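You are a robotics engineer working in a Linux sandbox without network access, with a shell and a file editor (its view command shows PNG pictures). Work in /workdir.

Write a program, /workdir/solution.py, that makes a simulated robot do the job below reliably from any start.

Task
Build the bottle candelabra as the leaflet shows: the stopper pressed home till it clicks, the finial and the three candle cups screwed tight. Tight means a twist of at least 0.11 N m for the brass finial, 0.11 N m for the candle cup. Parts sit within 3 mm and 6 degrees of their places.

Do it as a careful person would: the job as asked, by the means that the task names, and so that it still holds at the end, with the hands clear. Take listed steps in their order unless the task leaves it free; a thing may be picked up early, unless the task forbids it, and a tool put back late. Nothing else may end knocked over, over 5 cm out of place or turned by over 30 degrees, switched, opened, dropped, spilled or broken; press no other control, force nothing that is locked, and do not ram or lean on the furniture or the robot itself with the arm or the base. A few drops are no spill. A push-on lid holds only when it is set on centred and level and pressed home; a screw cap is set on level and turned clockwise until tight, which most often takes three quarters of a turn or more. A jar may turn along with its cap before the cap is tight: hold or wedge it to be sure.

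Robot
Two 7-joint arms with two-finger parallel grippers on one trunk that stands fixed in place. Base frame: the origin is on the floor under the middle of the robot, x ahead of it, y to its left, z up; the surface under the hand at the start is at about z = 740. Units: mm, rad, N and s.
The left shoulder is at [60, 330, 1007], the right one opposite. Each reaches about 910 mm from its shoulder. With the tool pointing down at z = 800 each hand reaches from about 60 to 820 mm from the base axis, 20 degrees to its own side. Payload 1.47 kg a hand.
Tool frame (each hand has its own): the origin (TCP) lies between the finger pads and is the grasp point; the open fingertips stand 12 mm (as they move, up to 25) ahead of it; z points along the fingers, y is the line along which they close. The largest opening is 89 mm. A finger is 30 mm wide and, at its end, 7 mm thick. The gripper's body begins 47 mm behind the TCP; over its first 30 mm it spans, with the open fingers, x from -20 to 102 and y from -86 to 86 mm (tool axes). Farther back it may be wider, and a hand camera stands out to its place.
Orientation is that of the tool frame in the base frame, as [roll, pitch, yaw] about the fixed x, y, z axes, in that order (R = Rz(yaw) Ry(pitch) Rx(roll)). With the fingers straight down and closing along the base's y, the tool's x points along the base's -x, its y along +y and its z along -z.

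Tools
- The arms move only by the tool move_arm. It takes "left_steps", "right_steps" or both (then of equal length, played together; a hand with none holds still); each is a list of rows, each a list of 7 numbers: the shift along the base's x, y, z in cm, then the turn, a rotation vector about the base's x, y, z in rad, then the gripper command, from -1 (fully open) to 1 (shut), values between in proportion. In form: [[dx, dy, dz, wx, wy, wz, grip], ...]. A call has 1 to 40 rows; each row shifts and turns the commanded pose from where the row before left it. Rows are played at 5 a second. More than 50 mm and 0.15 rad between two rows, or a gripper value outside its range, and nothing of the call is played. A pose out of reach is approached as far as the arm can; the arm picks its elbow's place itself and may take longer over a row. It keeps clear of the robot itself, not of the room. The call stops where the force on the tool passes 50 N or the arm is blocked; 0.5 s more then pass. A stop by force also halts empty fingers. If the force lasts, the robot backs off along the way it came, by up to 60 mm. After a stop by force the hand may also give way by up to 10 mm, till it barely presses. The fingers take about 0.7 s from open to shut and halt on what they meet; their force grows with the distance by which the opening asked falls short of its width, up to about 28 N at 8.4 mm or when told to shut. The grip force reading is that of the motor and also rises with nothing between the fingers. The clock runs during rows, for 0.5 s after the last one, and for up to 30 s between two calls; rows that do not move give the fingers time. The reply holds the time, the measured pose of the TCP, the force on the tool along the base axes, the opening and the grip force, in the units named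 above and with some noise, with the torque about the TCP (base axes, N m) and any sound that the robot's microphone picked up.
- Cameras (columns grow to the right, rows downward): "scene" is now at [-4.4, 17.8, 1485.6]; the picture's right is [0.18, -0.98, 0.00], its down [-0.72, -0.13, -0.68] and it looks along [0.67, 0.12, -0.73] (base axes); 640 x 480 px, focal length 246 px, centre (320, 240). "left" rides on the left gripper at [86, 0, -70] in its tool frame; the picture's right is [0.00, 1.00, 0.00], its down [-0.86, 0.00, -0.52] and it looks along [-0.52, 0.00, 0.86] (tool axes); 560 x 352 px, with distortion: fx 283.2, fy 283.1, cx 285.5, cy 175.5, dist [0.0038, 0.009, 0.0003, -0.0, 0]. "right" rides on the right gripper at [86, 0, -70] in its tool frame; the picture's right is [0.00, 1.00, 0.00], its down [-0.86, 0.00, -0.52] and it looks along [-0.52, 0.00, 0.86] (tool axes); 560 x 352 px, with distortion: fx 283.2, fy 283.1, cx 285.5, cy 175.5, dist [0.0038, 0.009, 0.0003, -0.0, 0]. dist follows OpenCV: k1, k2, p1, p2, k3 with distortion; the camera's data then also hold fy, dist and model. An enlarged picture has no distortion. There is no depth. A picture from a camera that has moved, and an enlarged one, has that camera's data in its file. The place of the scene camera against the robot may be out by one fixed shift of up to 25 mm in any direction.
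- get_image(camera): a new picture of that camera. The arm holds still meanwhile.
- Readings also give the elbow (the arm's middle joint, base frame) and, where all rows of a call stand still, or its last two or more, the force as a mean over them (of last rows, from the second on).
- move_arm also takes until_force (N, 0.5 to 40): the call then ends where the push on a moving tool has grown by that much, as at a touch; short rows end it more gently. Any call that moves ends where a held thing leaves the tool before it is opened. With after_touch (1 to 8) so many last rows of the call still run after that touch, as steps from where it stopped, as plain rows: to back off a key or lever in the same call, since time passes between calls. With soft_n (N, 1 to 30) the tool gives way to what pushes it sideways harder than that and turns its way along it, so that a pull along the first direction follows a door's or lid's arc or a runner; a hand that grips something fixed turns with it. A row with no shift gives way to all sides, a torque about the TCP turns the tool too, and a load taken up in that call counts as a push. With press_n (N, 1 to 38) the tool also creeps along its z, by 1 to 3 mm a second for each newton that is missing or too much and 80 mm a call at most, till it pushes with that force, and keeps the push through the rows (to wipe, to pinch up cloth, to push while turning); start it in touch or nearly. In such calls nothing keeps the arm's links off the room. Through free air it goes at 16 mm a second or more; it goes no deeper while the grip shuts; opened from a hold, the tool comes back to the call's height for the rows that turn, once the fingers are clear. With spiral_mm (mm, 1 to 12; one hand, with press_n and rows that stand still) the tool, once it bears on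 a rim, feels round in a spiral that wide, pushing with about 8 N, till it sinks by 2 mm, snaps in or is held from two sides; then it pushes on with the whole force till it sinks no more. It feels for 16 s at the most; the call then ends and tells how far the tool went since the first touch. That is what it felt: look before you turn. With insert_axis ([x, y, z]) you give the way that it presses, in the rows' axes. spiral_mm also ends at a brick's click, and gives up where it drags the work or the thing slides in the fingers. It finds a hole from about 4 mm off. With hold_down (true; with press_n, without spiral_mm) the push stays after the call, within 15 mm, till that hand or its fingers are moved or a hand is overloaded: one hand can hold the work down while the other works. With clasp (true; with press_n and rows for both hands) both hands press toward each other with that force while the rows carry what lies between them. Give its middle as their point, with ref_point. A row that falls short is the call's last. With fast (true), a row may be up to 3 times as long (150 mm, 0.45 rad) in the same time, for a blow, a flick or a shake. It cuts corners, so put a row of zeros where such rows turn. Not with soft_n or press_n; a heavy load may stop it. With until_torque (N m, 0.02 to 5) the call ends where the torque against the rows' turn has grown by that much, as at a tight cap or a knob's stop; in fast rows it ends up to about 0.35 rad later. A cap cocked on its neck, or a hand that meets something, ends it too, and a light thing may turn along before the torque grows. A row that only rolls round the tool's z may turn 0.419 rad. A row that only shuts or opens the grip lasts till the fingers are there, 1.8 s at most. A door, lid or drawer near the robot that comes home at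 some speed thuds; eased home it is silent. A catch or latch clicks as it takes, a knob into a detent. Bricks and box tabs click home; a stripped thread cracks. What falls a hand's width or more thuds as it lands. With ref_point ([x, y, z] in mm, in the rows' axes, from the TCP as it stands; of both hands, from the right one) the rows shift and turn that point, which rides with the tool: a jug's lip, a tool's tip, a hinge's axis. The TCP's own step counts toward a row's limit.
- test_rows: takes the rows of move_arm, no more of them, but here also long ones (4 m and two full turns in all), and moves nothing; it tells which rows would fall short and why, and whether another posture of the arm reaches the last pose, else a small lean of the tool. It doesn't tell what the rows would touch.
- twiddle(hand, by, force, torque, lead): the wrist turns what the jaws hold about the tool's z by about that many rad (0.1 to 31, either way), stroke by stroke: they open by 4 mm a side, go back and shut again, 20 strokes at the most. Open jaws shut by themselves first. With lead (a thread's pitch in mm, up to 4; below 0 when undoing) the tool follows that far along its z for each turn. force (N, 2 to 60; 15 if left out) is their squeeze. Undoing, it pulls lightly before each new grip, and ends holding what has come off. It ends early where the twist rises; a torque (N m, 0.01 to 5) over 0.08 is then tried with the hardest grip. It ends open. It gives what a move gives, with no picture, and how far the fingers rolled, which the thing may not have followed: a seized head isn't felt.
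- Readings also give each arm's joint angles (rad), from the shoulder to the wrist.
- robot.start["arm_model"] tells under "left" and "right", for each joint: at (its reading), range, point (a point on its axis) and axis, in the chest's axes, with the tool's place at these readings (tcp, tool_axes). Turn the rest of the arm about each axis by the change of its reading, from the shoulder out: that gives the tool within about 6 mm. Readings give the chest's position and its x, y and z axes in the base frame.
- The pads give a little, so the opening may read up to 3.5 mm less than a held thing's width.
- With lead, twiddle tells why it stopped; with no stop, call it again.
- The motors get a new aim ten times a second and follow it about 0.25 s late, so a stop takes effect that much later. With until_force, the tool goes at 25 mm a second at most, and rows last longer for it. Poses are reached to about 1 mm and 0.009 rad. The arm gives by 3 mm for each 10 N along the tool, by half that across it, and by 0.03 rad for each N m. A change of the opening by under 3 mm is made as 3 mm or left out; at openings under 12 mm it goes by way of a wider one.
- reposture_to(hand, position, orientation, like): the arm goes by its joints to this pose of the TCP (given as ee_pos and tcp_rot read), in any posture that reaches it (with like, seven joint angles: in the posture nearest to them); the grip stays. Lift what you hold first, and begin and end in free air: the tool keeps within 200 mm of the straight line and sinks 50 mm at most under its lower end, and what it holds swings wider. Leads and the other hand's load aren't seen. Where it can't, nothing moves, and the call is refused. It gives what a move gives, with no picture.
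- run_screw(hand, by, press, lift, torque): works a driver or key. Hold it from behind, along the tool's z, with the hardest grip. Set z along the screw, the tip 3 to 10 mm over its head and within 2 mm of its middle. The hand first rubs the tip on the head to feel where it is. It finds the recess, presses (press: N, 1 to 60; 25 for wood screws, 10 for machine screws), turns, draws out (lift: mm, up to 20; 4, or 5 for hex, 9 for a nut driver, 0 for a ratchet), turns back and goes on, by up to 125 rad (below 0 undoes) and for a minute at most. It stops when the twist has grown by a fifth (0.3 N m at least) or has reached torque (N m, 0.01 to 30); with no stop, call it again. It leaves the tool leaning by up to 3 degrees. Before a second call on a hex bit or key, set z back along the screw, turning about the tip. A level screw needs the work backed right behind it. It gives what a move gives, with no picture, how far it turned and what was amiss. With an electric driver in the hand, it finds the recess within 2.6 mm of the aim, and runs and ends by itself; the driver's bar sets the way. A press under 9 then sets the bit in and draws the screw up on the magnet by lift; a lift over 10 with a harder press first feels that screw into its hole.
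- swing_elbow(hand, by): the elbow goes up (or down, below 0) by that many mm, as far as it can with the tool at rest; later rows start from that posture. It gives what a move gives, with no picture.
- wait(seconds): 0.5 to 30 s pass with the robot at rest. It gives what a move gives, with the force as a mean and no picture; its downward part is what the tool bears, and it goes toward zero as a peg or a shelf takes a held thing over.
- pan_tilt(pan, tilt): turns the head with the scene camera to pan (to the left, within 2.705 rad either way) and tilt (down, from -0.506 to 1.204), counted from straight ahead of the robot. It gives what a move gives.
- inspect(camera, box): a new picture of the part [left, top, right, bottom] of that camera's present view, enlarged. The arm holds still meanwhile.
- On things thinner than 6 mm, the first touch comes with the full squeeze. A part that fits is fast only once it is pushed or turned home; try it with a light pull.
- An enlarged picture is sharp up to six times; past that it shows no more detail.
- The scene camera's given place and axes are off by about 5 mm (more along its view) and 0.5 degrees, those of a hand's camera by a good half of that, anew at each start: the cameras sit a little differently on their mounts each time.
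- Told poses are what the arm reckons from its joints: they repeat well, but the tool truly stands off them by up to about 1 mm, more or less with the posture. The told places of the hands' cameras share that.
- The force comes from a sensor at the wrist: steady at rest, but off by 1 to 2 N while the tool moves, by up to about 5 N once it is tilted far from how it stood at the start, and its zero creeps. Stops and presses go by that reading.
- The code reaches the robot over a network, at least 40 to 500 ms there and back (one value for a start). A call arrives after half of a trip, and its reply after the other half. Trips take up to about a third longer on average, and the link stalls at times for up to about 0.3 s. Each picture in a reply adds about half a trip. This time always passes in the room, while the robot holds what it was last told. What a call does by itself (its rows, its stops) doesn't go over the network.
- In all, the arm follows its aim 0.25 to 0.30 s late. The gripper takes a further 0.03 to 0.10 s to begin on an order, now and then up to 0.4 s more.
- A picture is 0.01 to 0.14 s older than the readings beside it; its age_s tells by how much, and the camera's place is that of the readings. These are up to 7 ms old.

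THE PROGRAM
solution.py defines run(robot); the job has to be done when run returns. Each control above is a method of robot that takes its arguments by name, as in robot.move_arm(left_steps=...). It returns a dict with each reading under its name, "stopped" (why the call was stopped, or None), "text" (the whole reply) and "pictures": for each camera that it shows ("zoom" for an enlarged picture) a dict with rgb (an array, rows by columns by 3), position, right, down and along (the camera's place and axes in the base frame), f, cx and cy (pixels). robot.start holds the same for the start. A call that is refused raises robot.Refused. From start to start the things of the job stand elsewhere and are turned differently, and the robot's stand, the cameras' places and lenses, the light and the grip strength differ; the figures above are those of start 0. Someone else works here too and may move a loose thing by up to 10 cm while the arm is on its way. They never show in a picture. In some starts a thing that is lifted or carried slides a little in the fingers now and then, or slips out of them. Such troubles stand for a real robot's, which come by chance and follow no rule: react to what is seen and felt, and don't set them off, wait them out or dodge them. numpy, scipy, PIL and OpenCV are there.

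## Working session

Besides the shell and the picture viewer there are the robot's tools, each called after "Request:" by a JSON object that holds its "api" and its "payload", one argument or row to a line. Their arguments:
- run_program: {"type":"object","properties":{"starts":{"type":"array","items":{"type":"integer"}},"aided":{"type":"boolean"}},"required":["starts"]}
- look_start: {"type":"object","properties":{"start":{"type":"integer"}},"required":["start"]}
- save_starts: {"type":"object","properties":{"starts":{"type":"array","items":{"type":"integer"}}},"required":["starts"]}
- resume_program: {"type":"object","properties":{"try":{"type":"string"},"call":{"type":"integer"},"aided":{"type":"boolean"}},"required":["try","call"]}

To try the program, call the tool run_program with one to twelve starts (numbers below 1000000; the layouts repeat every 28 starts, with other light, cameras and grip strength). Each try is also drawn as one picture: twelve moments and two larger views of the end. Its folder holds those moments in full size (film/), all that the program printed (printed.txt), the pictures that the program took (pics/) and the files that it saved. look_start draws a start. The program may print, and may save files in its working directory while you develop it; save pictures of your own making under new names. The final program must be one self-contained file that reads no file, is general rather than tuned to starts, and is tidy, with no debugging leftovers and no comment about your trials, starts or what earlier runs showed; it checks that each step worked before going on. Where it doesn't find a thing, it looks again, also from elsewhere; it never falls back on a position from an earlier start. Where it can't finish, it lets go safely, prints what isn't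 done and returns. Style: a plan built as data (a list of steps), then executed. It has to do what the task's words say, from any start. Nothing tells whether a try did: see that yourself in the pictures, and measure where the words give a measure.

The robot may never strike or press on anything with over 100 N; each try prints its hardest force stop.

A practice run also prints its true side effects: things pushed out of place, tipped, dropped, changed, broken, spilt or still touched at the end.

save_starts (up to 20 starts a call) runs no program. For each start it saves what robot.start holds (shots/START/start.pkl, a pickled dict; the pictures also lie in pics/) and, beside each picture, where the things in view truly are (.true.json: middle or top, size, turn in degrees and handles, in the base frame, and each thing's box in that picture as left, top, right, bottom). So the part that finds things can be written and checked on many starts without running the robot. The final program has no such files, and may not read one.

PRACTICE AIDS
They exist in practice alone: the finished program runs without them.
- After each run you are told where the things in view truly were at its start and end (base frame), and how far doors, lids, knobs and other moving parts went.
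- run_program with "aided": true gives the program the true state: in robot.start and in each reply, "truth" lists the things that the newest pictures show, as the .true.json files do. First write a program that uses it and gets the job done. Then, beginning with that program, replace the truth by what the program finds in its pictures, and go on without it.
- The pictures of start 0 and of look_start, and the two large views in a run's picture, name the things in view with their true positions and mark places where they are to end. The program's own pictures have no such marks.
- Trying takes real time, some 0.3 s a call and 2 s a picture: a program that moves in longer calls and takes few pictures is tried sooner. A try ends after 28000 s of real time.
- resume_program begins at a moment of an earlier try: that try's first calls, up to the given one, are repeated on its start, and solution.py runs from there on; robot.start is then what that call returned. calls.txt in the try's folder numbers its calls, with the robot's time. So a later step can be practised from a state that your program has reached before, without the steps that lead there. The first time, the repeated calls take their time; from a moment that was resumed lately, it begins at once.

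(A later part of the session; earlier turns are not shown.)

```bash
cd /workdir && cat src/50_bench.py
```

```text
# ---------------------------------------------------------------- the bench: what is where, and moving about in it

RESTS = {"left": Pose(np.array([680.0, 470.0, 960.0]), 0, 25), "right": Pose(np.array([680.0, -400.0, 960.0]), 0, 25)}
LOOKOUTS = [
    {"left": Pose(np.array([485.0, 230.0, 1030.0]), 0, 42), "right": Pose(np.array([485.0, -130.0, 1030.0]), 0, 42)},
    {"left": Pose(np.array([620.0, 360.0, 1030.0]), -25, 50), "right": Pose(np.array([620.0, -240.0, 1030.0]), 25, 50)},
    {"left": Pose(np.array([380.0, 260.0, 1000.0]), 0, 42), "right": Pose(np.array([380.0, -160.0, 1000.0]), 0, 42)},
]
LOOKOUT_BOXES = [0, 0, 340, 214], [220, 0, 560, 214]
SEEN, CONFIRMED, SURE = 0.56, 0.68, 0.8
NEAR_LOOKS = 4
LOOSE_SLACK, FALLEN_SLACK, HELD_SLACK = (5, 1, 1, 5), (5, 6, 8, 10), (2, 2, 3, 3)
FITTED_SLACK, SEATED_SLACK = (3, 0.7, 1.5, 3), (3, 2, 0.4, 3)
CLEARANCE, TRAVEL_CLEARANCE, LEAST_TRAVEL_HEIGHT = 10.0, 18.0, BOARD_TOP + 45
BELLY, WAY_TO_BELLY = 55.0, (35, 125)
SWINGS = 0, 30, -30


def bends(heights):
    """Where a string, drawn taut over this row of heights, begins, bends and ends."""
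    places = [0]
    while len(ahead := heights[places[-1] + 1:]):
        slopes = (ahead - heights[places[-1]]) / np.arange(1, len(ahead) + 1)
        places.append(places[-1] + 1 + np.flatnonzero(slopes > slopes.max() - 0.05)[-1])
    return places


def resting_poses(shape, fallen):
    """The ways in which the shape may stand ready on the board, or lie on it after a fall."""
    kind, poses = KINDS[shape], []
    for lean in (0, *kind.leans) if fallen else (0,):
        yaws = range(0, 120, 6) if shape is BRACKET else range(0, 360, 15) if lean % 180 else [0]
        for yaw in yaws:
            body = Body(shape, np.zeros(3), turn(UP, yaw) @ turn([0, 1, 0], lean))
            poses.append(body.resting_on(BOARD_TOP + (0 if fallen else kind.raised)))
    return poses


def grounded(part):
    """The part set on the table or on the board, unless it clearly rests on something higher."""
    if part.lowest > BOARD_TOP + 4:
        return part
    return part.resting_on(min(TABLE_TOP, BOARD_TOP, key=lambda top: abs(top - part.lowest)))


def covers(body, point):
    discs = body.discs()
    return (np.linalg.norm(discs[:, :2] - point[:2], axis=1) - discs[:, 2]).min() < 7


def holder(part):
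    """What may hide the lower end of a part that stands ready."""
    sunk = KINDS[part.shape].sunk
    return [Block(part.p, np.eye(3), (-20, -20, -5), (20, 20, sunk))] if sunk and part.stands else []


class Obstacles:
    """What a hand has to keep clear of."""

    def __init__(self, hand, bodies):
        self.hand = hand
        self.discs = np.concatenate([np.zeros((0, 5)), *(body.discs() for body in bodies)])
        self.aloft = np.repeat([body.lowest > BOARD_TOP + 9 for body in bodies], [len(body.shape.hoops) for body in bodies])

    def rise(self, pose, opening, clearance, may_duck=False):
        """How far the hand has to rise from that pose to be so far clear; at most 0 if it is.

        What is off the board always gets the full clearance. With may_duck, what the hand is well under doesn't count.
        """
        own = self.hand.discs(pose, opening)
        margins = np.where(self.aloft, max(clearance, CLEARANCE), clearance)
        mine, theirs = np.nonzero(cdist(own[:, :2], self.discs[:, :2]) < own[:, 2:3] + (self.discs[:, 2] + margins))
        rises = self.discs[theirs, 4] + margins[theirs] - own[mine, 3]
        if may_duck:
            rises = rises[self.discs[theirs, 3] - own[mine, 4] < CLEARANCE]
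        return rises.max(initial=-np.inf)


class Bench:
    """The two hands and what they know: the loose parts, and the candelabra as far as it is built."""

    def __init__(self, robot):
        readings = dict(robot.start)
        self.hands = {side: Hand(robot, readings, side) for side in SHOULDERS}
        self.loose, self.homes, self.begun, self.built = [], [], set(), []
        self.anchors, self.steadier, self.stale, self.setbacks = {}, None, True, 0

    @property
    def swing(self):
        """After a setback the hand comes from a little to the side."""
        return SWINGS[self.setbacks % len(SWINGS)]

    def other(self, hand):
        return next(other for other in self.hands.values() if other is not hand)

    def body(self, name):
        """Where that part of the candelabra is, or is to be."""
        if name in self.anchors:
            return self.anchors[name]
        place = PLACES[name]
        base = self.body(place.on)
        return Body(place.shape, np.array([*place.aside, place.seat])).out_of(base.p, base.R)

    def anchor(self, name, seen):
        """Reckons the parts on top of this one from where it was seen."""
        height = self.body(name).p[2] if name in PLACES else BOARD_TOP
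        yaw = wrap(seen.yaw, 120) if seen.shape is BRACKET else 0
        self.anchors[name] = Body(seen.shape, level(seen.middle) + height * UP, turn(UP, yaw))

    def bodies(self, but=None):
        """All that is known to be on the bench, except what stands where but does."""
        known = [self.body(name) for name in self.built] + self.loose
        return [body for body in known if not (but and body.shape is but.shape and distance(body, but) < 15)]

    def obstacles(self, hand, but=None):
        """Like bodies, with the parts' holders. An empty hand also shuns each place that a part may have got to."""
        holders = [Body(HOLDERS[home.shape], level(home.p) + BOARD_TOP * UP) for home in self.homes
                   if home.shape in HOLDERS and not (but and but.stands and distance(home, but) < 12)]
        unsure = [self.body(name) for name in self.begun if name not in self.built and not hand.held]
        return Obstacles(hand, self.bodies(but) + holders + unsure)

    def wanted(self, shape):
        """How many parts of that shape are neither built in nor found."""
        unbuilt = sum(place.shape is shape for name, place in PLACES.items() if name not in self.built)
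        return unbuilt - sum(body.shape is shape for body in self.loose)

    # -- seeing

    def locate(self, hand, guess, slack, reach=4.0, variants=()):
        """The body as the hand's camera sees it within about reach of the guess or a variant; None if it isn't."""
        others = [body for body in self.bodies(but=guess) if distance(body, guess) < 170]
        if guess.shape is STUD:
            others = [body for body in others if body.shape is not BRACKET]
        if hand.held and hand.held.shape is not guess.shape:
            others.append(hand.load)
        if slack is LOOSE_SLACK:
            others += holder(guess)
        view = hand.look_at(guess, reach + 2)
        guesses = sorted((guess, *variants), key=lambda body: -fit(view, body, slack, others, reach).match)
        body = max((best_fit(view, body, slack, others, reach) for body in guesses[:2]), key=lambda body: body.match)
        return body if body.match >= SEEN else None

    def look_over(self, hand, guess, slack, reach, variants, swing):
        """Like locate, from a place over the guess."""
        self.park(self.other(hand))
        azimuth = hand.bearing(guess.p) + swing
        height = guess.discs()[:, 4].max() + 50 + guess.shape.radius
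        pose = Pose(level(guess.middle) + height * UP - 62 * heading(azimuth), azimuth, 42)
        pose = pose.no_lower_than(pose.p[2] + self.obstacles(hand).rise(pose, WIDE_OPEN, TRAVEL_CLEARANCE))
        if not hand.reaches(pose):
            return None
        self.approach(hand, pose, WIDE_OPEN)
        return self.locate(hand, guess, slack, reach, variants)

    def sightings(self, views, shape, fallen=False):
        """What looks like that shape in the views."""
        found, poses = [], resting_poses(shape, fallen)
        slack = FALLEN_SLACK if fallen else LOOSE_SLACK
        for view in views:
            centre = view.ground_point(BOARD_TOP)
            for guess in search(view, poses, KINDS[shape].colour, centre, 330, self.wanted(shape) + 2):
                found.append(best_fit(view, guess, slack, holder(guess), start=max(3.0, shape.radius / 15)))
        return [body for body in found if body.match >= SEEN]

    def look_round(self, lookouts):
        for hand in self.hands.values():
            self.park(hand)
        views = []
        for side, hand in self.hands.items():
            hand.open(WIDE_OPEN)
            hand.reposture(lookouts[side])
            views += [hand.view(box) for box in LOOKOUT_BOXES]
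            hand.reposture(RESTS[side])
        return views

    def survey(self):
        """Finds the foot and the loose parts; while any is missing, from further lookouts too."""
        self.loose = []
        for lookouts in LOOKOUTS:
            views = self.look_round(lookouts)
            if "bottle" not in self.built:
                feet = apart(self.sightings(views, FOOT), 0)
                if not feet:
                    continue
                self.anchor("foot", feet[0])
                self.built = ["foot"]
            for view in views:
                view.screens += [self.body(name) for name in self.built]
            for fallen in (False, True):
                self.admit([body for shape in KINDS if self.wanted(shape) for body in self.sightings(views, shape, fallen)])
            if not any(map(self.wanted, KINDS)):
                break
        if not self.built:
            raise Mishap("the foot is not to be seen")
        self.homes, self.stale = self.homes or list(self.loose), False

    def admit(self, sightings):
        """Counts the best sightings as loose parts. One that is unclear or has strayed is first seen from near."""
        refuted = []
        for body in sorted(sightings, key=lambda body: (not self.trusts(body), -body.match)):
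            taken = self.loose + [other for other in refuted if other.shape is body.shape]
            if not self.wanted(body.shape) or any(covers(other, body.middle) for other in taken):
                continue
            if self.trusts(body):
                self.loose.append(body)
            elif len(refuted) < NEAR_LOOKS:
                hand = min(self.hands.values(), key=lambda hand: abs(hand.bearing(body.p)))
                seen = self.look_over(hand, body, FALLEN_SLACK, 8, [body.flipped()], self.swing)
                if seen and seen.match >= CONFIRMED - 0.02 * self.setbacks:
                    self.loose.append(grounded(seen))
                else:
                    refuted.append(body)

    def trusts(self, body):
        at_home = not self.homes or any(home.shape is body.shape and distance(home, body) < 12 for home in self.homes)
        return at_home and body.stands and body.match >= SURE

    # -- moving

    def corners(self, hand, stops, opening, but):
        """The corners of the lowest way over these stops that is clear of all that is known."""
        path, turns = stops[:1], []
        for stop in stops[1:]:
            path += line(path[-1], stop, 12)
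            turns.append(len(path) - 1)
        obstacles = self.obstacles(hand, but)
        needs = [pose.p[2] + max(obstacles.rise(pose, opening, TRAVEL_CLEARANCE),
                                 LEAST_TRAVEL_HEIGHT - hand.discs(pose, opening)[:, 3].min()) for pose in path]
        heights = np.maximum(maximum_filter1d(needs, 3), [pose.p[2] for pose in path])
        peaks = bends(heights)
        return [path[k].no_lower_than(np.interp(k, peaks, heights[peaks])) for k in sorted({*peaks, *turns})]

    def travel(self, hand, goal, opening=None, but=None):
        """Goes up, over all in the way and down to goal; by a detour if the direct way would strain the arm.

        The opening is taken once the hand is up.
        """
        self.back_out(hand)
        ways = []
        for stops in hand.routes(goal):
            corners = self.corners(hand, stops, opening or hand.width, but)
            rise = line(hand.aim, corners[0], 25)
            rest = [pose for a, b in zip(corners, corners[1:]) for pose in line(a, b) + [b]] + line(corners[-1], goal, 25)
            ways.append((hand.strain(rise + rest), rise, rest))
            if ways[-1][0] <= 1:
                break
        _, rise, rest = min(ways, key=lambda way: way[0])
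        jaws = [] if opening in (None, hand.opening) else [opening]
        hand.play(rise + rise[-1:] + jaws + rest + rest[-1:])

    def approach(self, hand, goal, opening=None, but=None):
        """Like travel, but ends with the elbow on top. If that doesn't come up, the arm sets out anew from its rest."""
        self.travel(hand, goal, opening, but)
        hand.raise_elbow()
        if hand.roll > MOST_ROLL:
            self.park(hand)
            self.travel(hand, goal, opening, but)
            hand.raise_elbow()

    def steady(self, hand):
        """Holds the bottle, coming in between two of the bracket's arms."""
        if self.steadier is hand:
            return
        azimuth = self.body("bracket").yaw
        self.travel(hand, Pose(self.body("bottle").at(BELLY), azimuth, 75).backed(*WAY_TO_BELLY), WIDE_OPEN)
        bottle = self.locate(hand, self.body("bottle"), FITTED_SLACK)
        if not bottle:
            raise Mishap("the bottle is not to be seen in the foot")
        self.steadier, hand.way_out = hand, WAY_TO_BELLY
        hold = Pose(bottle.at(BELLY) - 3 * heading(azimuth), azimuth, 75)
        hand.move(hold, 20)
        hand.settle(hold)
        hand.play([SHUT])
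        if abs(hand.width - 2 * BOTTLE.radius) > 5:
            raise Mishap("the hand does not hold the bottle")

    def back_out(self, hand):
        """Leaves a tight spot the way the hand came in. If it steadies the bottle, it lets go first."""
        if self.steadier is hand:
            hand.open(WIDE_OPEN)
            self.steadier = None
        way_out, hand.way_out = hand.way_out, None
        if way_out:
            hand.move(hand.aim.backed(*way_out), 20)

    def park(self, hand):
        """Takes the hand out of the other one's way."""
        if np.linalg.norm(hand.aim.p - RESTS[hand.side].p) > 10:
            self.travel(hand, RESTS[hand.side])
            hand.raise_elbow()
            hand.reposture(RESTS[hand.side])
```

```bash
cd /workdir && cat src/55_handling.py src/40_kit.py
```

```text
# ---------------------------------------------------------------- picking up and putting down

STANDOFF, STANDBACKS = 50.0, (0, 40, 80, 140)
PICK_ROOMS = 24.0, 12.0
LEAST_TILT, MOST_TILT = -33.0, 68.0
TILTS = 0, 42, 55, MOST_TILT, -17, LEAST_TILT
SKEWS = 0, 25, 90, 50
BRUSHING = -4.0                 # a clearance at which the fingers may nudge what is next to a part


def in_holder(part):
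    return part.stands and part.shape in HOLDERS


def facing(part):
    """The azimuth that a grip on the part has to follow."""
    if part.lies:
        return float(np.degrees(np.arctan2(part.axis[1], part.axis[0])))
    return part.yaw if part.shape is BRACKET else 0.0


def girth(part, azimuth):
    """How wide the part is between jaws that face azimuth."""
    if not part.lies:
        return KINDS[part.shape].width
    along, across, _ = np.abs(heading(azimuth - facing(part)))
    thickness = 2 * part.shape.radius
    return min(thickness * along + part.shape.height * across, (thickness + FINGER_WIDTH * across) / max(along, 0.01))


def grasp(part, azimuth, tilt):
    """The pose at which the shut fingers hold the part. Tilted fingers reach down to it with one corner."""
    kind, pose = KINDS[part.shape], Pose(part.p, azimuth, tilt)
    if part.lies:
        tip = part.middle - 14 * UP
    else:
        tip = part.at(kind.grip if part.stands else part.shape.height - kind.grip) - kind.before * heading(azimuth)
    pose = replace(pose, p=tip).no_lower_than(min(part.lowest, BOARD_TOP) + 1.2)
    corners = np.array([[x, 0, finger_reach(kind.width)] for x in (-FINGER_WIDTH / 2, FINGER_WIDTH / 2)]) @ pose.R.T
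    pose = pose.shifted(-corners.mean(0) - np.sign(tilt) * (corners[0] - corners[1]) / 2)
    if part.lies and abs(wrap(azimuth - facing(part), 180)) < 10:
        along = level(part.axis)
        pose = pose.shifted(-along * ((pose.p + corners - part.at(kind.waist)) @ part.axis).min() / (along @ along))
    return pose


def best_rest(held):
    """The least lean at which a part so held can be put down, and the hand's tilt for that."""
    kind, upright = KINDS[held.shape], upright_tilt(held)
    if abs(held.axis[1]) > 0.7:
        return 90, 42.0
    nearest = float(np.clip(upright, LEAST_TILT, MOST_TILT))
    if abs(upright - nearest) <= kind.rights_from:
        return 0, nearest
    for lean, side in product(kind.leans, (-1, 1)):
        if LEAST_TILT - 5 <= (tilt := wrap(upright + side * lean)) <= MOST_TILT + 5:
            return lean, float(np.clip(tilt, LEAST_TILT, MOST_TILT))
    return 180, nearest


@dataclass(eq=False)
class Grip:
    """A way to pick a part up: the fingers open wider than it by room, and come down to it from so far back."""
    hand: Hand
    part: Body
    pose: Pose
    room: float
    back: float = 0.0

    @property
    def opening(self):
        return girth(self.part, self.pose.azimuth) + self.room

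    @property
    def standoff(self):
        return self.pose.backed(STANDOFF, self.back)

    @property
    def lean(self):
        """The least lean at which it can put the part down."""
        return best_rest(self.part.within(self.pose.p, self.pose.R))[0]

    def fits(self, obstacles, clearance):
        """Whether there is room for the open hand at the part."""
        return (self.opening <= WIDE_OPEN and self.hand.reaches(self.pose)
                and obstacles.rise(self.pose, self.opening, clearance, may_duck=True) <= 0)

    def has_way_in(self, obstacles, clearance):
        """Whether the hand can come down to the stand-off, and go on from there to the part."""
        rises = (obstacles.rise(pose, self.opening, clearance, may_duck=True) for pose in line(self.standoff, self.pose, 12))
        return (self.hand.reaches(self.standoff) and obstacles.rise(self.standoff, self.opening, CLEARANCE) <= 0
                and max(rises) <= 0)


class Handling(Bench):
    """Gets loose parts into a hand, wherever and however they have come to rest."""

    def __init__(self, robot):
        super().__init__(robot)
        self.failed_fetches = 0

    def free_grip(self, hand, part, tilt, azimuths=None, least_clearance=2):
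        """The handiest grip at that tilt that is in reach and clear of the other things, or None."""
        liked = hand.bearing(part.p) + min(KINDS[part.shape].swing, 0) + self.swing
        if azimuths is None:
            azimuths = part.yaw + np.arange(-300, 301, 120) if part.shape is BRACKET else liked + np.arange(-120, 121, 10)
        poses = [grasp(part, azimuth, tilt) for azimuth in sorted(azimuths, key=lambda a: abs(a - liked))]
        obstacles = self.obstacles(hand, None if part.shape is BOTTLE and part.lies else part)
        for room, clearance in (PICK_ROOMS[0], 8), (PICK_ROOMS[0], 3), (PICK_ROOMS[1], least_clearance):
            grips = [grip for pose in poses if (grip := Grip(hand, part, pose, room)).fits(obstacles, clearance)]
            for back, grip in product(STANDBACKS[:1] if in_holder(part) else STANDBACKS, grips):
                grip.back = back
                if grip.has_way_in(obstacles, clearance):
                    return grip
        return None

    def usual_grip(self, part):
        """The grip with which the part can be fitted, or None."""
        kind = KINDS[part.shape]
        return self.free_grip(self.hands[kind.side], part, kind.tilt) if part.stands else None

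    def other_grips(self, part, least_clearance=2, skew=0):
        """Grips of either hand on the part; first those that can turn it farthest upright.

        On a part that lies, the jaws face along it, or askew by so much.
        """
        hands = sorted(self.hands.values(), key=lambda hand: abs(hand.bearing(part.p)))
        sides = [facing(part) + k + np.add.outer([-360, 0, 360], [*{-skew, skew}]).ravel() for k in (0, 180)]
        grips = [self.free_grip(hand, part, tilt, azimuths, least_clearance)
                 for tilt, hand, azimuths in product(TILTS, hands, sides if part.lies else [None])]
        return sorted(filter(None, grips), key=lambda grip: grip.lean)

    def resorts(self, part):
        """Lists of grips that help to get at the part, the cleanest first: on itself, on its neighbours, brushing."""
        for clearance in 2, BRUSHING:
            for skew in SKEWS if part.lies else SKEWS[:1]:
                yield self.other_grips(part, clearance, skew)
            for body in sorted(self.loose, key=lambda body: distance(body, part))[1:]:
                if not in_holder(body) and distance(body, part) < body.shape.radius + part.shape.radius + 35:
                    yield self.other_grips(body)

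    def leads_on(self, part):
        """Whether a part that rests like this can be picked up to be fitted, or to be turned farther upright."""
        if part.stands:
            return self.usual_grip(part) is not None
        return any(grip.lean < part.lean - 20 for grip in self.other_grips(part))

    def pick_up(self, grip):
        hand, part, name = grip.hand, grip.part, KINDS[grip.part.shape].name
        self.park(self.other(hand))
        self.approach(hand, grip.standoff, grip.opening)
        seen = self.locate(hand, part, LOOSE_SLACK, reach=8)
        if not seen:
            raise Mishap(f"the {name} is not where it was seen")
        pose = grasp(seen, grip.pose.azimuth + wrap(facing(seen) - facing(part)), grip.pose.tilt)
        hand.settle(pose.backed(STANDOFF, grip.back))
        hand.way_out = STANDOFF, grip.back
        if hand.descend(pose, 5, 6) > 3:
            raise Mishap(f"something is in the way to the {name}")
        between = self.locate(hand, seen, LOOSE_SLACK, reach=2.5)
        if not between or distance(between, seen) > 4:
            raise Mishap(f"the {name} is no longer between the fingers")
        hand.play([SHUT])
        if not girth(part, facing(part)) - 4 <= hand.width <= girth(seen, pose.azimuth) + 4:
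            raise Mishap(f"the fingers missed the {name}")
        if part.lies:
            period = 180 if hand.width < 2 * part.shape.radius + 3 else 90
            between = between.turned(turn(UP, wrap(pose.azimuth - facing(between), period)), between.middle)
        hand.held = between.within(*hand.frame)
        self.loose.remove(part)

    def free_rests(self, hand):
        """Poses, the handiest first, at which the held part rests on a free spot among the parts' homes.

        It stands there if it can, and else lies with its top toward the robot.
        """
        kind, (lean, tilt) = KINDS[hand.held.shape], best_rest(hand.held)
        homes = [level(home.p) for home in self.homes if KINDS[home.shape].side == kind.side]
        spots = np.unique([15 * np.round(level(a.p + b.p) / 30) for a, b in product(self.homes, repeat=2)], axis=0)
        options = []
        for spot, swing in product(spots, range(-180, 181, 20)):
            pose = Pose(spot, hand.bearing(spot) + swing, tilt)
            load = hand.held.out_of(pose.p, pose.R)
            awkward = 500 * load.axis @ heading(hand.bearing(spot)) if lean else abs(swing)
            options.append((awkward + np.linalg.norm(spot - np.mean(homes, 0)), pose.shifted(level(spot - load.middle))))
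        obstacles = self.obstacles(hand)
        for _, pose in sorted(options, key=lambda option: option[0]):
            lowest = min(hand.held.out_of(pose.p, pose.R).lowest, hand.discs(pose, hand.width)[:, 3].min() - 1)
            pose = pose.shifted((BOARD_TOP - lowest) * UP)
            if hand.reaches(pose) and hand.reaches(pose.shifted(STANDOFF * UP)):
                if obstacles.rise(pose, hand.width + PICK_ROOMS[1], 15) <= 0:
                    yield pose

    def put_down(self, hand):
        self.park(self.other(hand))
        poses = list(islice(self.free_rests(hand), 40))
        if not poses:
            raise Mishap(f"there is no room for the {KINDS[hand.held.shape].name}")
        pose = next((pose for pose in poses if self.leads_on(hand.held.out_of(pose.p, pose.R))), poses[0])
        self.approach(hand, pose.shifted(25 * UP))
        hand.descend(pose.shifted(-1 * UP), 2, 3.5)
        self.loose.append(hand.load)
        hand.open(min(hand.width + PICK_ROOMS[1], WIDE_OPEN))

    def fetch(self, part):
        """Brings a part that is fallen or hard to get at to a free spot, and turns it as far upright as it can."""
        grips = next(filter(None, self.resorts(part)), None)
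        if not grips:
            raise Mishap(f"the {KINDS[part.shape].name} cannot be got at")
        grip = grips[self.failed_fetches % len(grips)]
        self.failed_fetches += 1
        self.pick_up(grip)
        self.failed_fetches = 0
        self.back_out(grip.hand)
        load = self.locate(grip.hand, grip.hand.load, HELD_SLACK)
        if load:
            grip.hand.held = load.within(*grip.hand.frame)
        self.put_down(grip.hand)

    def choose(self, shape):
        """The part of that shape that is easiest to get."""
        if self.stale:
            self.survey()
        parts = [body for body in self.loose if body.shape is shape]
        if not parts:
            raise Mishap(f"no {KINDS[shape].name} is to be seen")
        return min(parts, key=lambda body: (not self.usual_grip(body), distance(body, self.body("foot"))))

    def take(self, shape):
        """Gets a part of that shape into the hand that fits it; gives that hand."""
        for _ in range(5):
            part = self.choose(shape)
            grip = self.usual_grip(part)
            if grip:
                self.pick_up(grip)
                return grip.hand
            self.fetch(part)
        raise Mishap(f"the {KINDS[shape].name} does not stand up")

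    def clear(self, hand):
        """Leaves the hand empty and at rest."""
        if hand.held:
            self.put_down(hand)
        elif hand.opening == SHUT and hand is not self.steadier:
            hand.open(min(hand.width + PICK_ROOMS[0], WIDE_OPEN))
        self.park(hand)

    def clear_hands(self):
        for hand in sorted(self.hands.values(), key=lambda hand: hand is self.steadier):
            self.clear(hand)

    def give_up(self):
        """Clears each hand as far as that can be done."""
        for hand in 3 * list(self.hands.values()):
            try:
                self.clear(hand)
            except Mishap as mishap:
                print(f"Going clear: {mishap}.")


# ---------------------------------------------------------------- the kit

@dataclass(eq=False)
class Kind:
    """How a part looks and how it is handled."""
    name: str
    colour: tuple           # least and most hue, saturation and value
    side: str               # the hand that fits it
    width: float            # between the pads
    grip: float             # height of the fingertips over its bottom
    leans: tuple = ()       # the leans in which it may lie after a fall
    waist: float = 0.0      # like grip, for when it lies
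    swing: float = -37.0    # the hand's azimuth, counted from the shoulder's bearing
    tilt: float = 0.0
    before: float = 0.0     # how far before its axis it is gripped
    raised: float = 0.0     # how high its holder keeps it over the board
    sunk: float = 0.0       # how much of it the holder hides
    rights_from: float = 5  # the most lean from which it falls upright


@dataclass(eq=False)
class Place:
    """Where a part belongs, in the frame of the part that takes it."""
    shape: Shape
    on: str
    seat: float             # the height of its bottom in the end
    play: float = 0.0       # how much higher it rests before it is pressed or screwed home
    thread: bool = False
    aside: tuple = (0.0, 0.0)


IRON = (-180, 0, 0), (180, 0.6, 0.42)
BRASS = (26, 0.62, 0.15), (62, 1, 1)
RED = (-15, 0.5, 0.1), (14, 1, 1)
TIN = (-180, 0, 0.3), (180, 0.7, 1)
GAUDY = (-180, 0.3, 0), (180, 1, 1)
KINDS = {
    FOOT: Kind("foot", IRON, "left", 150, 0),
    BOTTLE: Kind("bottle", GAUDY, "left", 26.9, 132, (90,), waist=62),
    STOPPER: Kind("stopper", BRASS, "left", 29.6, 24.5, (71, 90, 119), waist=18, raised=2.4, sunk=21),
    BRACKET: Kind("bracket", IRON, "left", 6.7, -1.5, before=34, raised=8.4),
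    FINIAL: Kind("finial", BRASS, "left", 21.5, 4.0, (90, 116), waist=-1),
    PAN: Kind("pan", TIN, "right", 47.2, 2.7, (180,), waist=-10, swing=0, tilt=42, rights_from=82),
    CUP: Kind("cup", BRASS, "right", 25.5, 14.4, (88, 74, 180), waist=8, swing=35, tilt=42),
    CANDLE: Kind("candle", RED, "right", 18.7, 35, (90,), waist=25, swing=0, tilt=42, sunk=15),
}
HOLDERS = {shape: Shape(lathe((0, 0, 0), (radius, 0, 0), (radius, height, 0), (0, height, 0)))
           for shape, radius, height in ((STOPPER, 30, 23), (BRACKET, 13, 8), (CANDLE, 33, 15))}
ARMS = 1, 2, 3
PLACES = {
    "bottle": Place(BOTTLE, "foot", 10.4),
    "stopper": Place(STOPPER, "bottle", 128, play=1.5),
    "bracket": Place(BRACKET, "stopper", 33.8),
    "finial": Place(FINIAL, "stopper", 49.8, play=6, thread=True),
    **{f"stud {n}": Place(STUD, "bracket", 0, aside=ARM * heading(120 * (n - 1))[:2]) for n in ARMS},
    **{f"pan {n}": Place(PAN, f"stud {n}", 28) for n in ARMS},
    **{f"cup {n}": Place(CUP, f"stud {n}", 30.2, play=6.5, thread=True) for n in ARMS},
    **{f"candle {n}": Place(CANDLE, f"cup {n}", 13.6) for n in ARMS},
}
TABLE_TOP, BOARD_TOP = 740.0, 748.6
FLANGE_TOP = 33.8
PITCH = 1.0
```

```bash
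cd /workdir && cat src/60_job.py src/70_plan.py
```

```text
# ---------------------------------------------------------------- the job

ASIDE, HOVER = 32.0, 12.0
STROKE_ROOM = 12.0
NUDGES = (0, 0), (0, 0), (1.2, 0), (-1.2, 0), (0, 1.2), (0, -1.2), (2.4, 0), (-2.4, 0)
MOST_PRESS = 38.0
TWIST_SNUG, TWIST_TIGHT, TWIST_GUARD = 0.08, 0.15, 0.2
LAST_STROKE = 24.0


class Job(Handling):
    """The steps of the plan. Each checks its own result and raises Mishap if that is wrong."""

    def get_ready(self):
        for side, hand in self.hands.items():
            hand.calibrate()
            hand.reposture(RESTS[side])

    def line_up(self, hand, name, attempt):
        """Sees the held part and its base from beside the base, then sets the one just over the other.

        Gives the pose at which the part would rest on its base; None if either wasn't seen.
        """
        place = PLACES[name]
        base = self.body(place.on)

        def holding_at(point):
            azimuth = hand.bearing(base.p) + KINDS[place.shape].swing
            if place.shape is BRACKET:
                azimuth -= wrap(hand.load.yaw + azimuth - hand.aim.azimuth, 120)
            return hand.pose_with_load_at(point, azimuth)

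        away = heading(holding_at(base.p).azimuth + 180 + SWINGS[attempt % len(SWINGS)])
        self.approach(hand, holding_at(base.at(base.shape.height + HOVER) + ASIDE * away))
        if place.thread:
            self.steady(self.other(hand))
        load = self.locate(hand, hand.load, HELD_SLACK, reach=4 + attempt)
        base = load and self.locate(hand, base, FITTED_SLACK, reach=5 + attempt)
        if not base:
            return None
        hand.held = load.within(*hand.frame)
        if place.on in self.anchors:
            self.anchor(place.on, base)
        mouth = base.at(base.shape.height) + turn(UP, hand.aim.azimuth) @ [*NUDGES[attempt], 0]
        hand.move(holding_at(mouth + HOVER * UP), 20)
        hand.settle(holding_at(mouth + 3.5 * UP))
        return holding_at(mouth - (base.shape.height - place.seat - place.play) * UP)

    def thread_catches(self, hand, free_push):
        """Bears lightly on the stud, gives the first stroke, and tries the hold with a light pull."""
        for _ in range(6):
            if hand.push - free_push > 1.2:
                break
            hand.lift(-1)
        about = hand.load.p
        hand.play(helix(hand.aim, self.sweep(hand, hand.aim, about)[0], about, PITCH))
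        for _ in range(4):
            hand.lift(3, 1.5)
            if free_push - hand.push > 1.8:
                hand.ease()
                return True
        return False

    def note_fitted(self, name, seen):
        """Counts the part as built if it was seen on its place; tells whether it was."""
        if not seen:
            return False
        off, play = seen.middle - self.body(name).middle, PLACES[name].play
        if seen.lean > 6 or np.linalg.norm(level(off)) > 6 or abs(off[2] - play / 2) > 5 + play / 2:
            return False
        if name not in self.built:
            self.built.append(name)
        if seen.shape is BRACKET:
            self.anchor(name, seen)
        return True

    def sits(self, name, side):
        """Looks with that side's hand whether the part is on its place; if it doesn't seem so, once more from aside."""
        part = self.body(name)
        variants = [part.shifted(PLACES[name].play * UP)]
        if part.shape is BRACKET:
            variants = [part.turned(turn(UP, yaw), part.p) for yaw in range(5, 120, 5)]
        looks = (self.look_over(self.hands[side], part, SEATED_SLACK, 5, variants, swing) for swing in np.roll(SWINGS, -self.setbacks)[:2])
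        return any(self.note_fitted(name, seen) for seen in looks)

    def recover(self):
        """Clears the hands after a setback. The loose parts and the bracket's turn then have to be seen anew."""
        self.stale = True
        self.clear_hands()
        if "bracket" in self.built:
            self.sits("bracket", "right")

    def set_on(self, name):
        """Sets a part on its base; one with a thread is turned till that has caught."""
        place = PLACES[name]
        kind = KINDS[place.shape]
        if name in self.begun and self.sits(name, kind.side):
            return
        self.built = [other for other in self.built if other != name]
        hand = self.take(place.shape)
        self.begun.add(name)
        for attempt in range(len(NUDGES)):
            pose = self.line_up(hand, name, attempt)
            free_push = hand.push
            if pose and hand.descend(pose, 1.5, 3.5) < 4.5 and (not place.thread or self.thread_catches(hand, free_push)):
                break
        else:
            raise Mishap(f"the {kind.name} does not go onto its place")
        part = hand.load
        hand.open(kind.width + (STROKE_ROOM if place.thread else PICK_ROOMS[0]))
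        upright = Body(part.shape, level(part.middle) + part.p[2] * UP, turn(UP, part.yaw))
        if not self.note_fitted(name, self.locate(hand, upright, SEATED_SLACK, variants=[part])):
            raise Mishap(f"the {kind.name} does not sit on its place")

    def press_home(self, name):
        """Presses on the stopper's flange, with a fingertip on each side of its stud, till it clicks."""
        if self.setbacks:
            self.set_on(name)
        hand, straddle = self.hands[KINDS[STOPPER].side], 13.0
        stopper = self.body(name).shifted(PLACES[name].play * UP)
        azimuth = hand.bearing(stopper.p) + KINDS[STOPPER].swing + self.swing
        self.approach(hand, Pose(stopper.at(FLANGE_TOP + 8 + finger_reach(straddle)), azimuth, 0), 50, but=stopper)
        stopper = self.locate(hand, stopper, FITTED_SLACK)
        if not stopper:
            raise Mishap("the stopper is not to be seen in the bottle")
        touch = Pose(stopper.at(FLANGE_TOP + finger_reach(straddle)), azimuth, 0)
        hand.play([straddle])
        hand.settle(touch.shifted(5 * UP))
        free_push, clicked = hand.push, False
        for _ in range(16):
            hand.lift(-3, 1.5)
            clicked = "snap" in hand.heard or "click" in hand.heard
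            if clicked or hand.push - free_push > MOST_PRESS:
                break
        hand.move(touch.shifted(8 * UP), 6)
        if not clicked:
            raise Mishap("the stopper did not click")

    def sweep(self, hand, pose, about):
        """The least and the most azimuth between which a hand so posed can swing round about."""
        middle = hand.bearing(about)
        span = 55 if pose.tilt > 10 else 180
        reached = [a for a in middle + np.arange(-span, span + 1, 5) if hand.reaches(pose.swung_to(a, about))]
        if len(reached) < 4:
            raise Mishap("the thread is out of reach")
        return reached[0], reached[-1]

    def stroke(self, hand, grip, azimuth, about, kind, **guard):
        """Takes hold at grip, turns on to azimuth and lets go.

        Gives the twist that the part bore in the end, and whether the guard ended the stroke.
        """
        hand.play([*helix(grip.swung_to(hand.aim.azimuth, about), grip.azimuth, about), SHUT])
        if abs(hand.width - kind.width) > 4:
            raise Mishap(f"the fingers missed the {kind.name}")
        stopped = hand.play(helix(hand.aim, azimuth, about, PITCH), **guard)
        borne = hand.twist(about)
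        hand.open(kind.width + STROKE_ROOM)
        return borne - hand.twist(about), stopped

    def screw_tight(self, name):
        """Turns the part stroke by stroke while the other hand holds the bottle; a short stroke proves it tight."""
        if self.setbacks:
            self.set_on(name)
        place = PLACES[name]
        kind = KINDS[place.shape]
        hand, opening = self.hands[kind.side], kind.width + STROKE_ROOM
        part = self.body(name).shifted(place.play * UP)
        if np.linalg.norm(hand.aim.p - part.p) > 60:
            self.approach(hand, grasp(part, hand.bearing(part.p) + kind.swing, kind.tilt), opening + 10)
        self.steady(self.other(hand))
        part = self.locate(hand, part, HELD_SLACK, variants=[self.body(name)])
        if not part:
            raise Mishap(f"the {kind.name} is not to be seen on its stud")
        grip, about = grasp(part, hand.aim.azimuth, kind.tilt), part.at(kind.grip)
        hand.settle(grip)
        hand.open(opening)
        last, first = self.sweep(hand, grip, about)
        middle = hand.bearing(about) + min(kind.swing, 0)
        turned, snug = 0.0, False
        while turned < 360 * (place.play / PITCH + 2):
            start, end, guard = (middle + LAST_STROKE, middle, {}) if snug else (first, last, {"until_torque": TWIST_GUARD})
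            sunk = grip.swung_to(start, about).shifted(-PITCH * turned / 360 * UP)
            twist, stopped = self.stroke(hand, sunk, end, about, kind, **guard)
            if snug and twist >= TWIST_TIGHT:
                return
            turned += start - hand.aim.azimuth
            snug = stopped or twist >= TWIST_SNUG
        raise Mishap(f"the {kind.name} does not get tight")

    def square_bracket(self, side):
        """Turns the bottle till one arm of the bracket points away from the robot; that side's hand watches."""
        holder = self.other(self.hands[side])
        for _ in range(4):
            if not self.sits("bracket", side):
                raise Mishap("the bracket is not to be seen on the bottle")
            bracket = self.body("bracket")
            if abs(bracket.yaw) < 1.5:
                return
            self.steady(holder)
            holder.play(helix(holder.aim, holder.aim.azimuth - bracket.yaw, self.body("bottle").p))
            self.anchor("bracket", bracket.turned(turn(UP, -bracket.yaw), bracket.p))
        raise Mishap("the bracket does not turn with the bottle")

    def check(self):
        """A last look at each candle; one that is missing is set in again. Then both hands go clear."""
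        for n in ARMS:
            self.set_on(f"candle {n}")
        self.clear_hands()


# ---------------------------------------------------------------- the plan

PLAN = [
    ("calibrate the hand cameras and raise the elbows", Job.get_ready),
    ("find the foot and the parts", Job.survey),
    ("set the bottle into the foot", Job.set_on, "bottle"),
    ("set the stopper into the bottle", Job.set_on, "stopper"),
    ("press the stopper home", Job.press_home, "stopper"),
    ("set the bracket on the stopper", Job.set_on, "bracket"),
    ("start the finial on its thread", Job.set_on, "finial"),
    ("screw the finial tight", Job.screw_tight, "finial"),
    ("square the bracket for the pans", Job.square_bracket, "left"),
    *[(f"set pan {n} on its stud", Job.set_on, f"pan {n}") for n in ARMS],
    *[step for n in ARMS for step in ((f"start cup {n} on its thread", Job.set_on, f"cup {n}"),
                                      (f"screw cup {n} tight", Job.screw_tight, f"cup {n}"))],
    ("square the bracket for the candles", Job.square_bracket, "right"),
    *[(f"stand candle {n} in its cup", Job.set_on, f"candle {n}") for n in ARMS],
    ("check the candelabra and go clear", Job.check),
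]
TRIES = 8


def carry_out(job, words, action, *arguments):
    """Tries one step of the plan till it is done; tells whether it is."""
    for job.setbacks in range(TRIES):
        try:
            if job.setbacks:
                job.recover()
            action(job, *arguments)
            return True
        except Mishap as mishap:
            print(f"Trying to {words}: {mishap}.")
    return False


def run(robot):
    job = Job(robot)
    for number, step in enumerate(PLAN):
        if not carry_out(job, *step):
            job.give_up()
            print("Not done:", "; ".join(words for words, *_ in PLAN[number:]) + ".")
            return
    print("The candelabra is built.")
```

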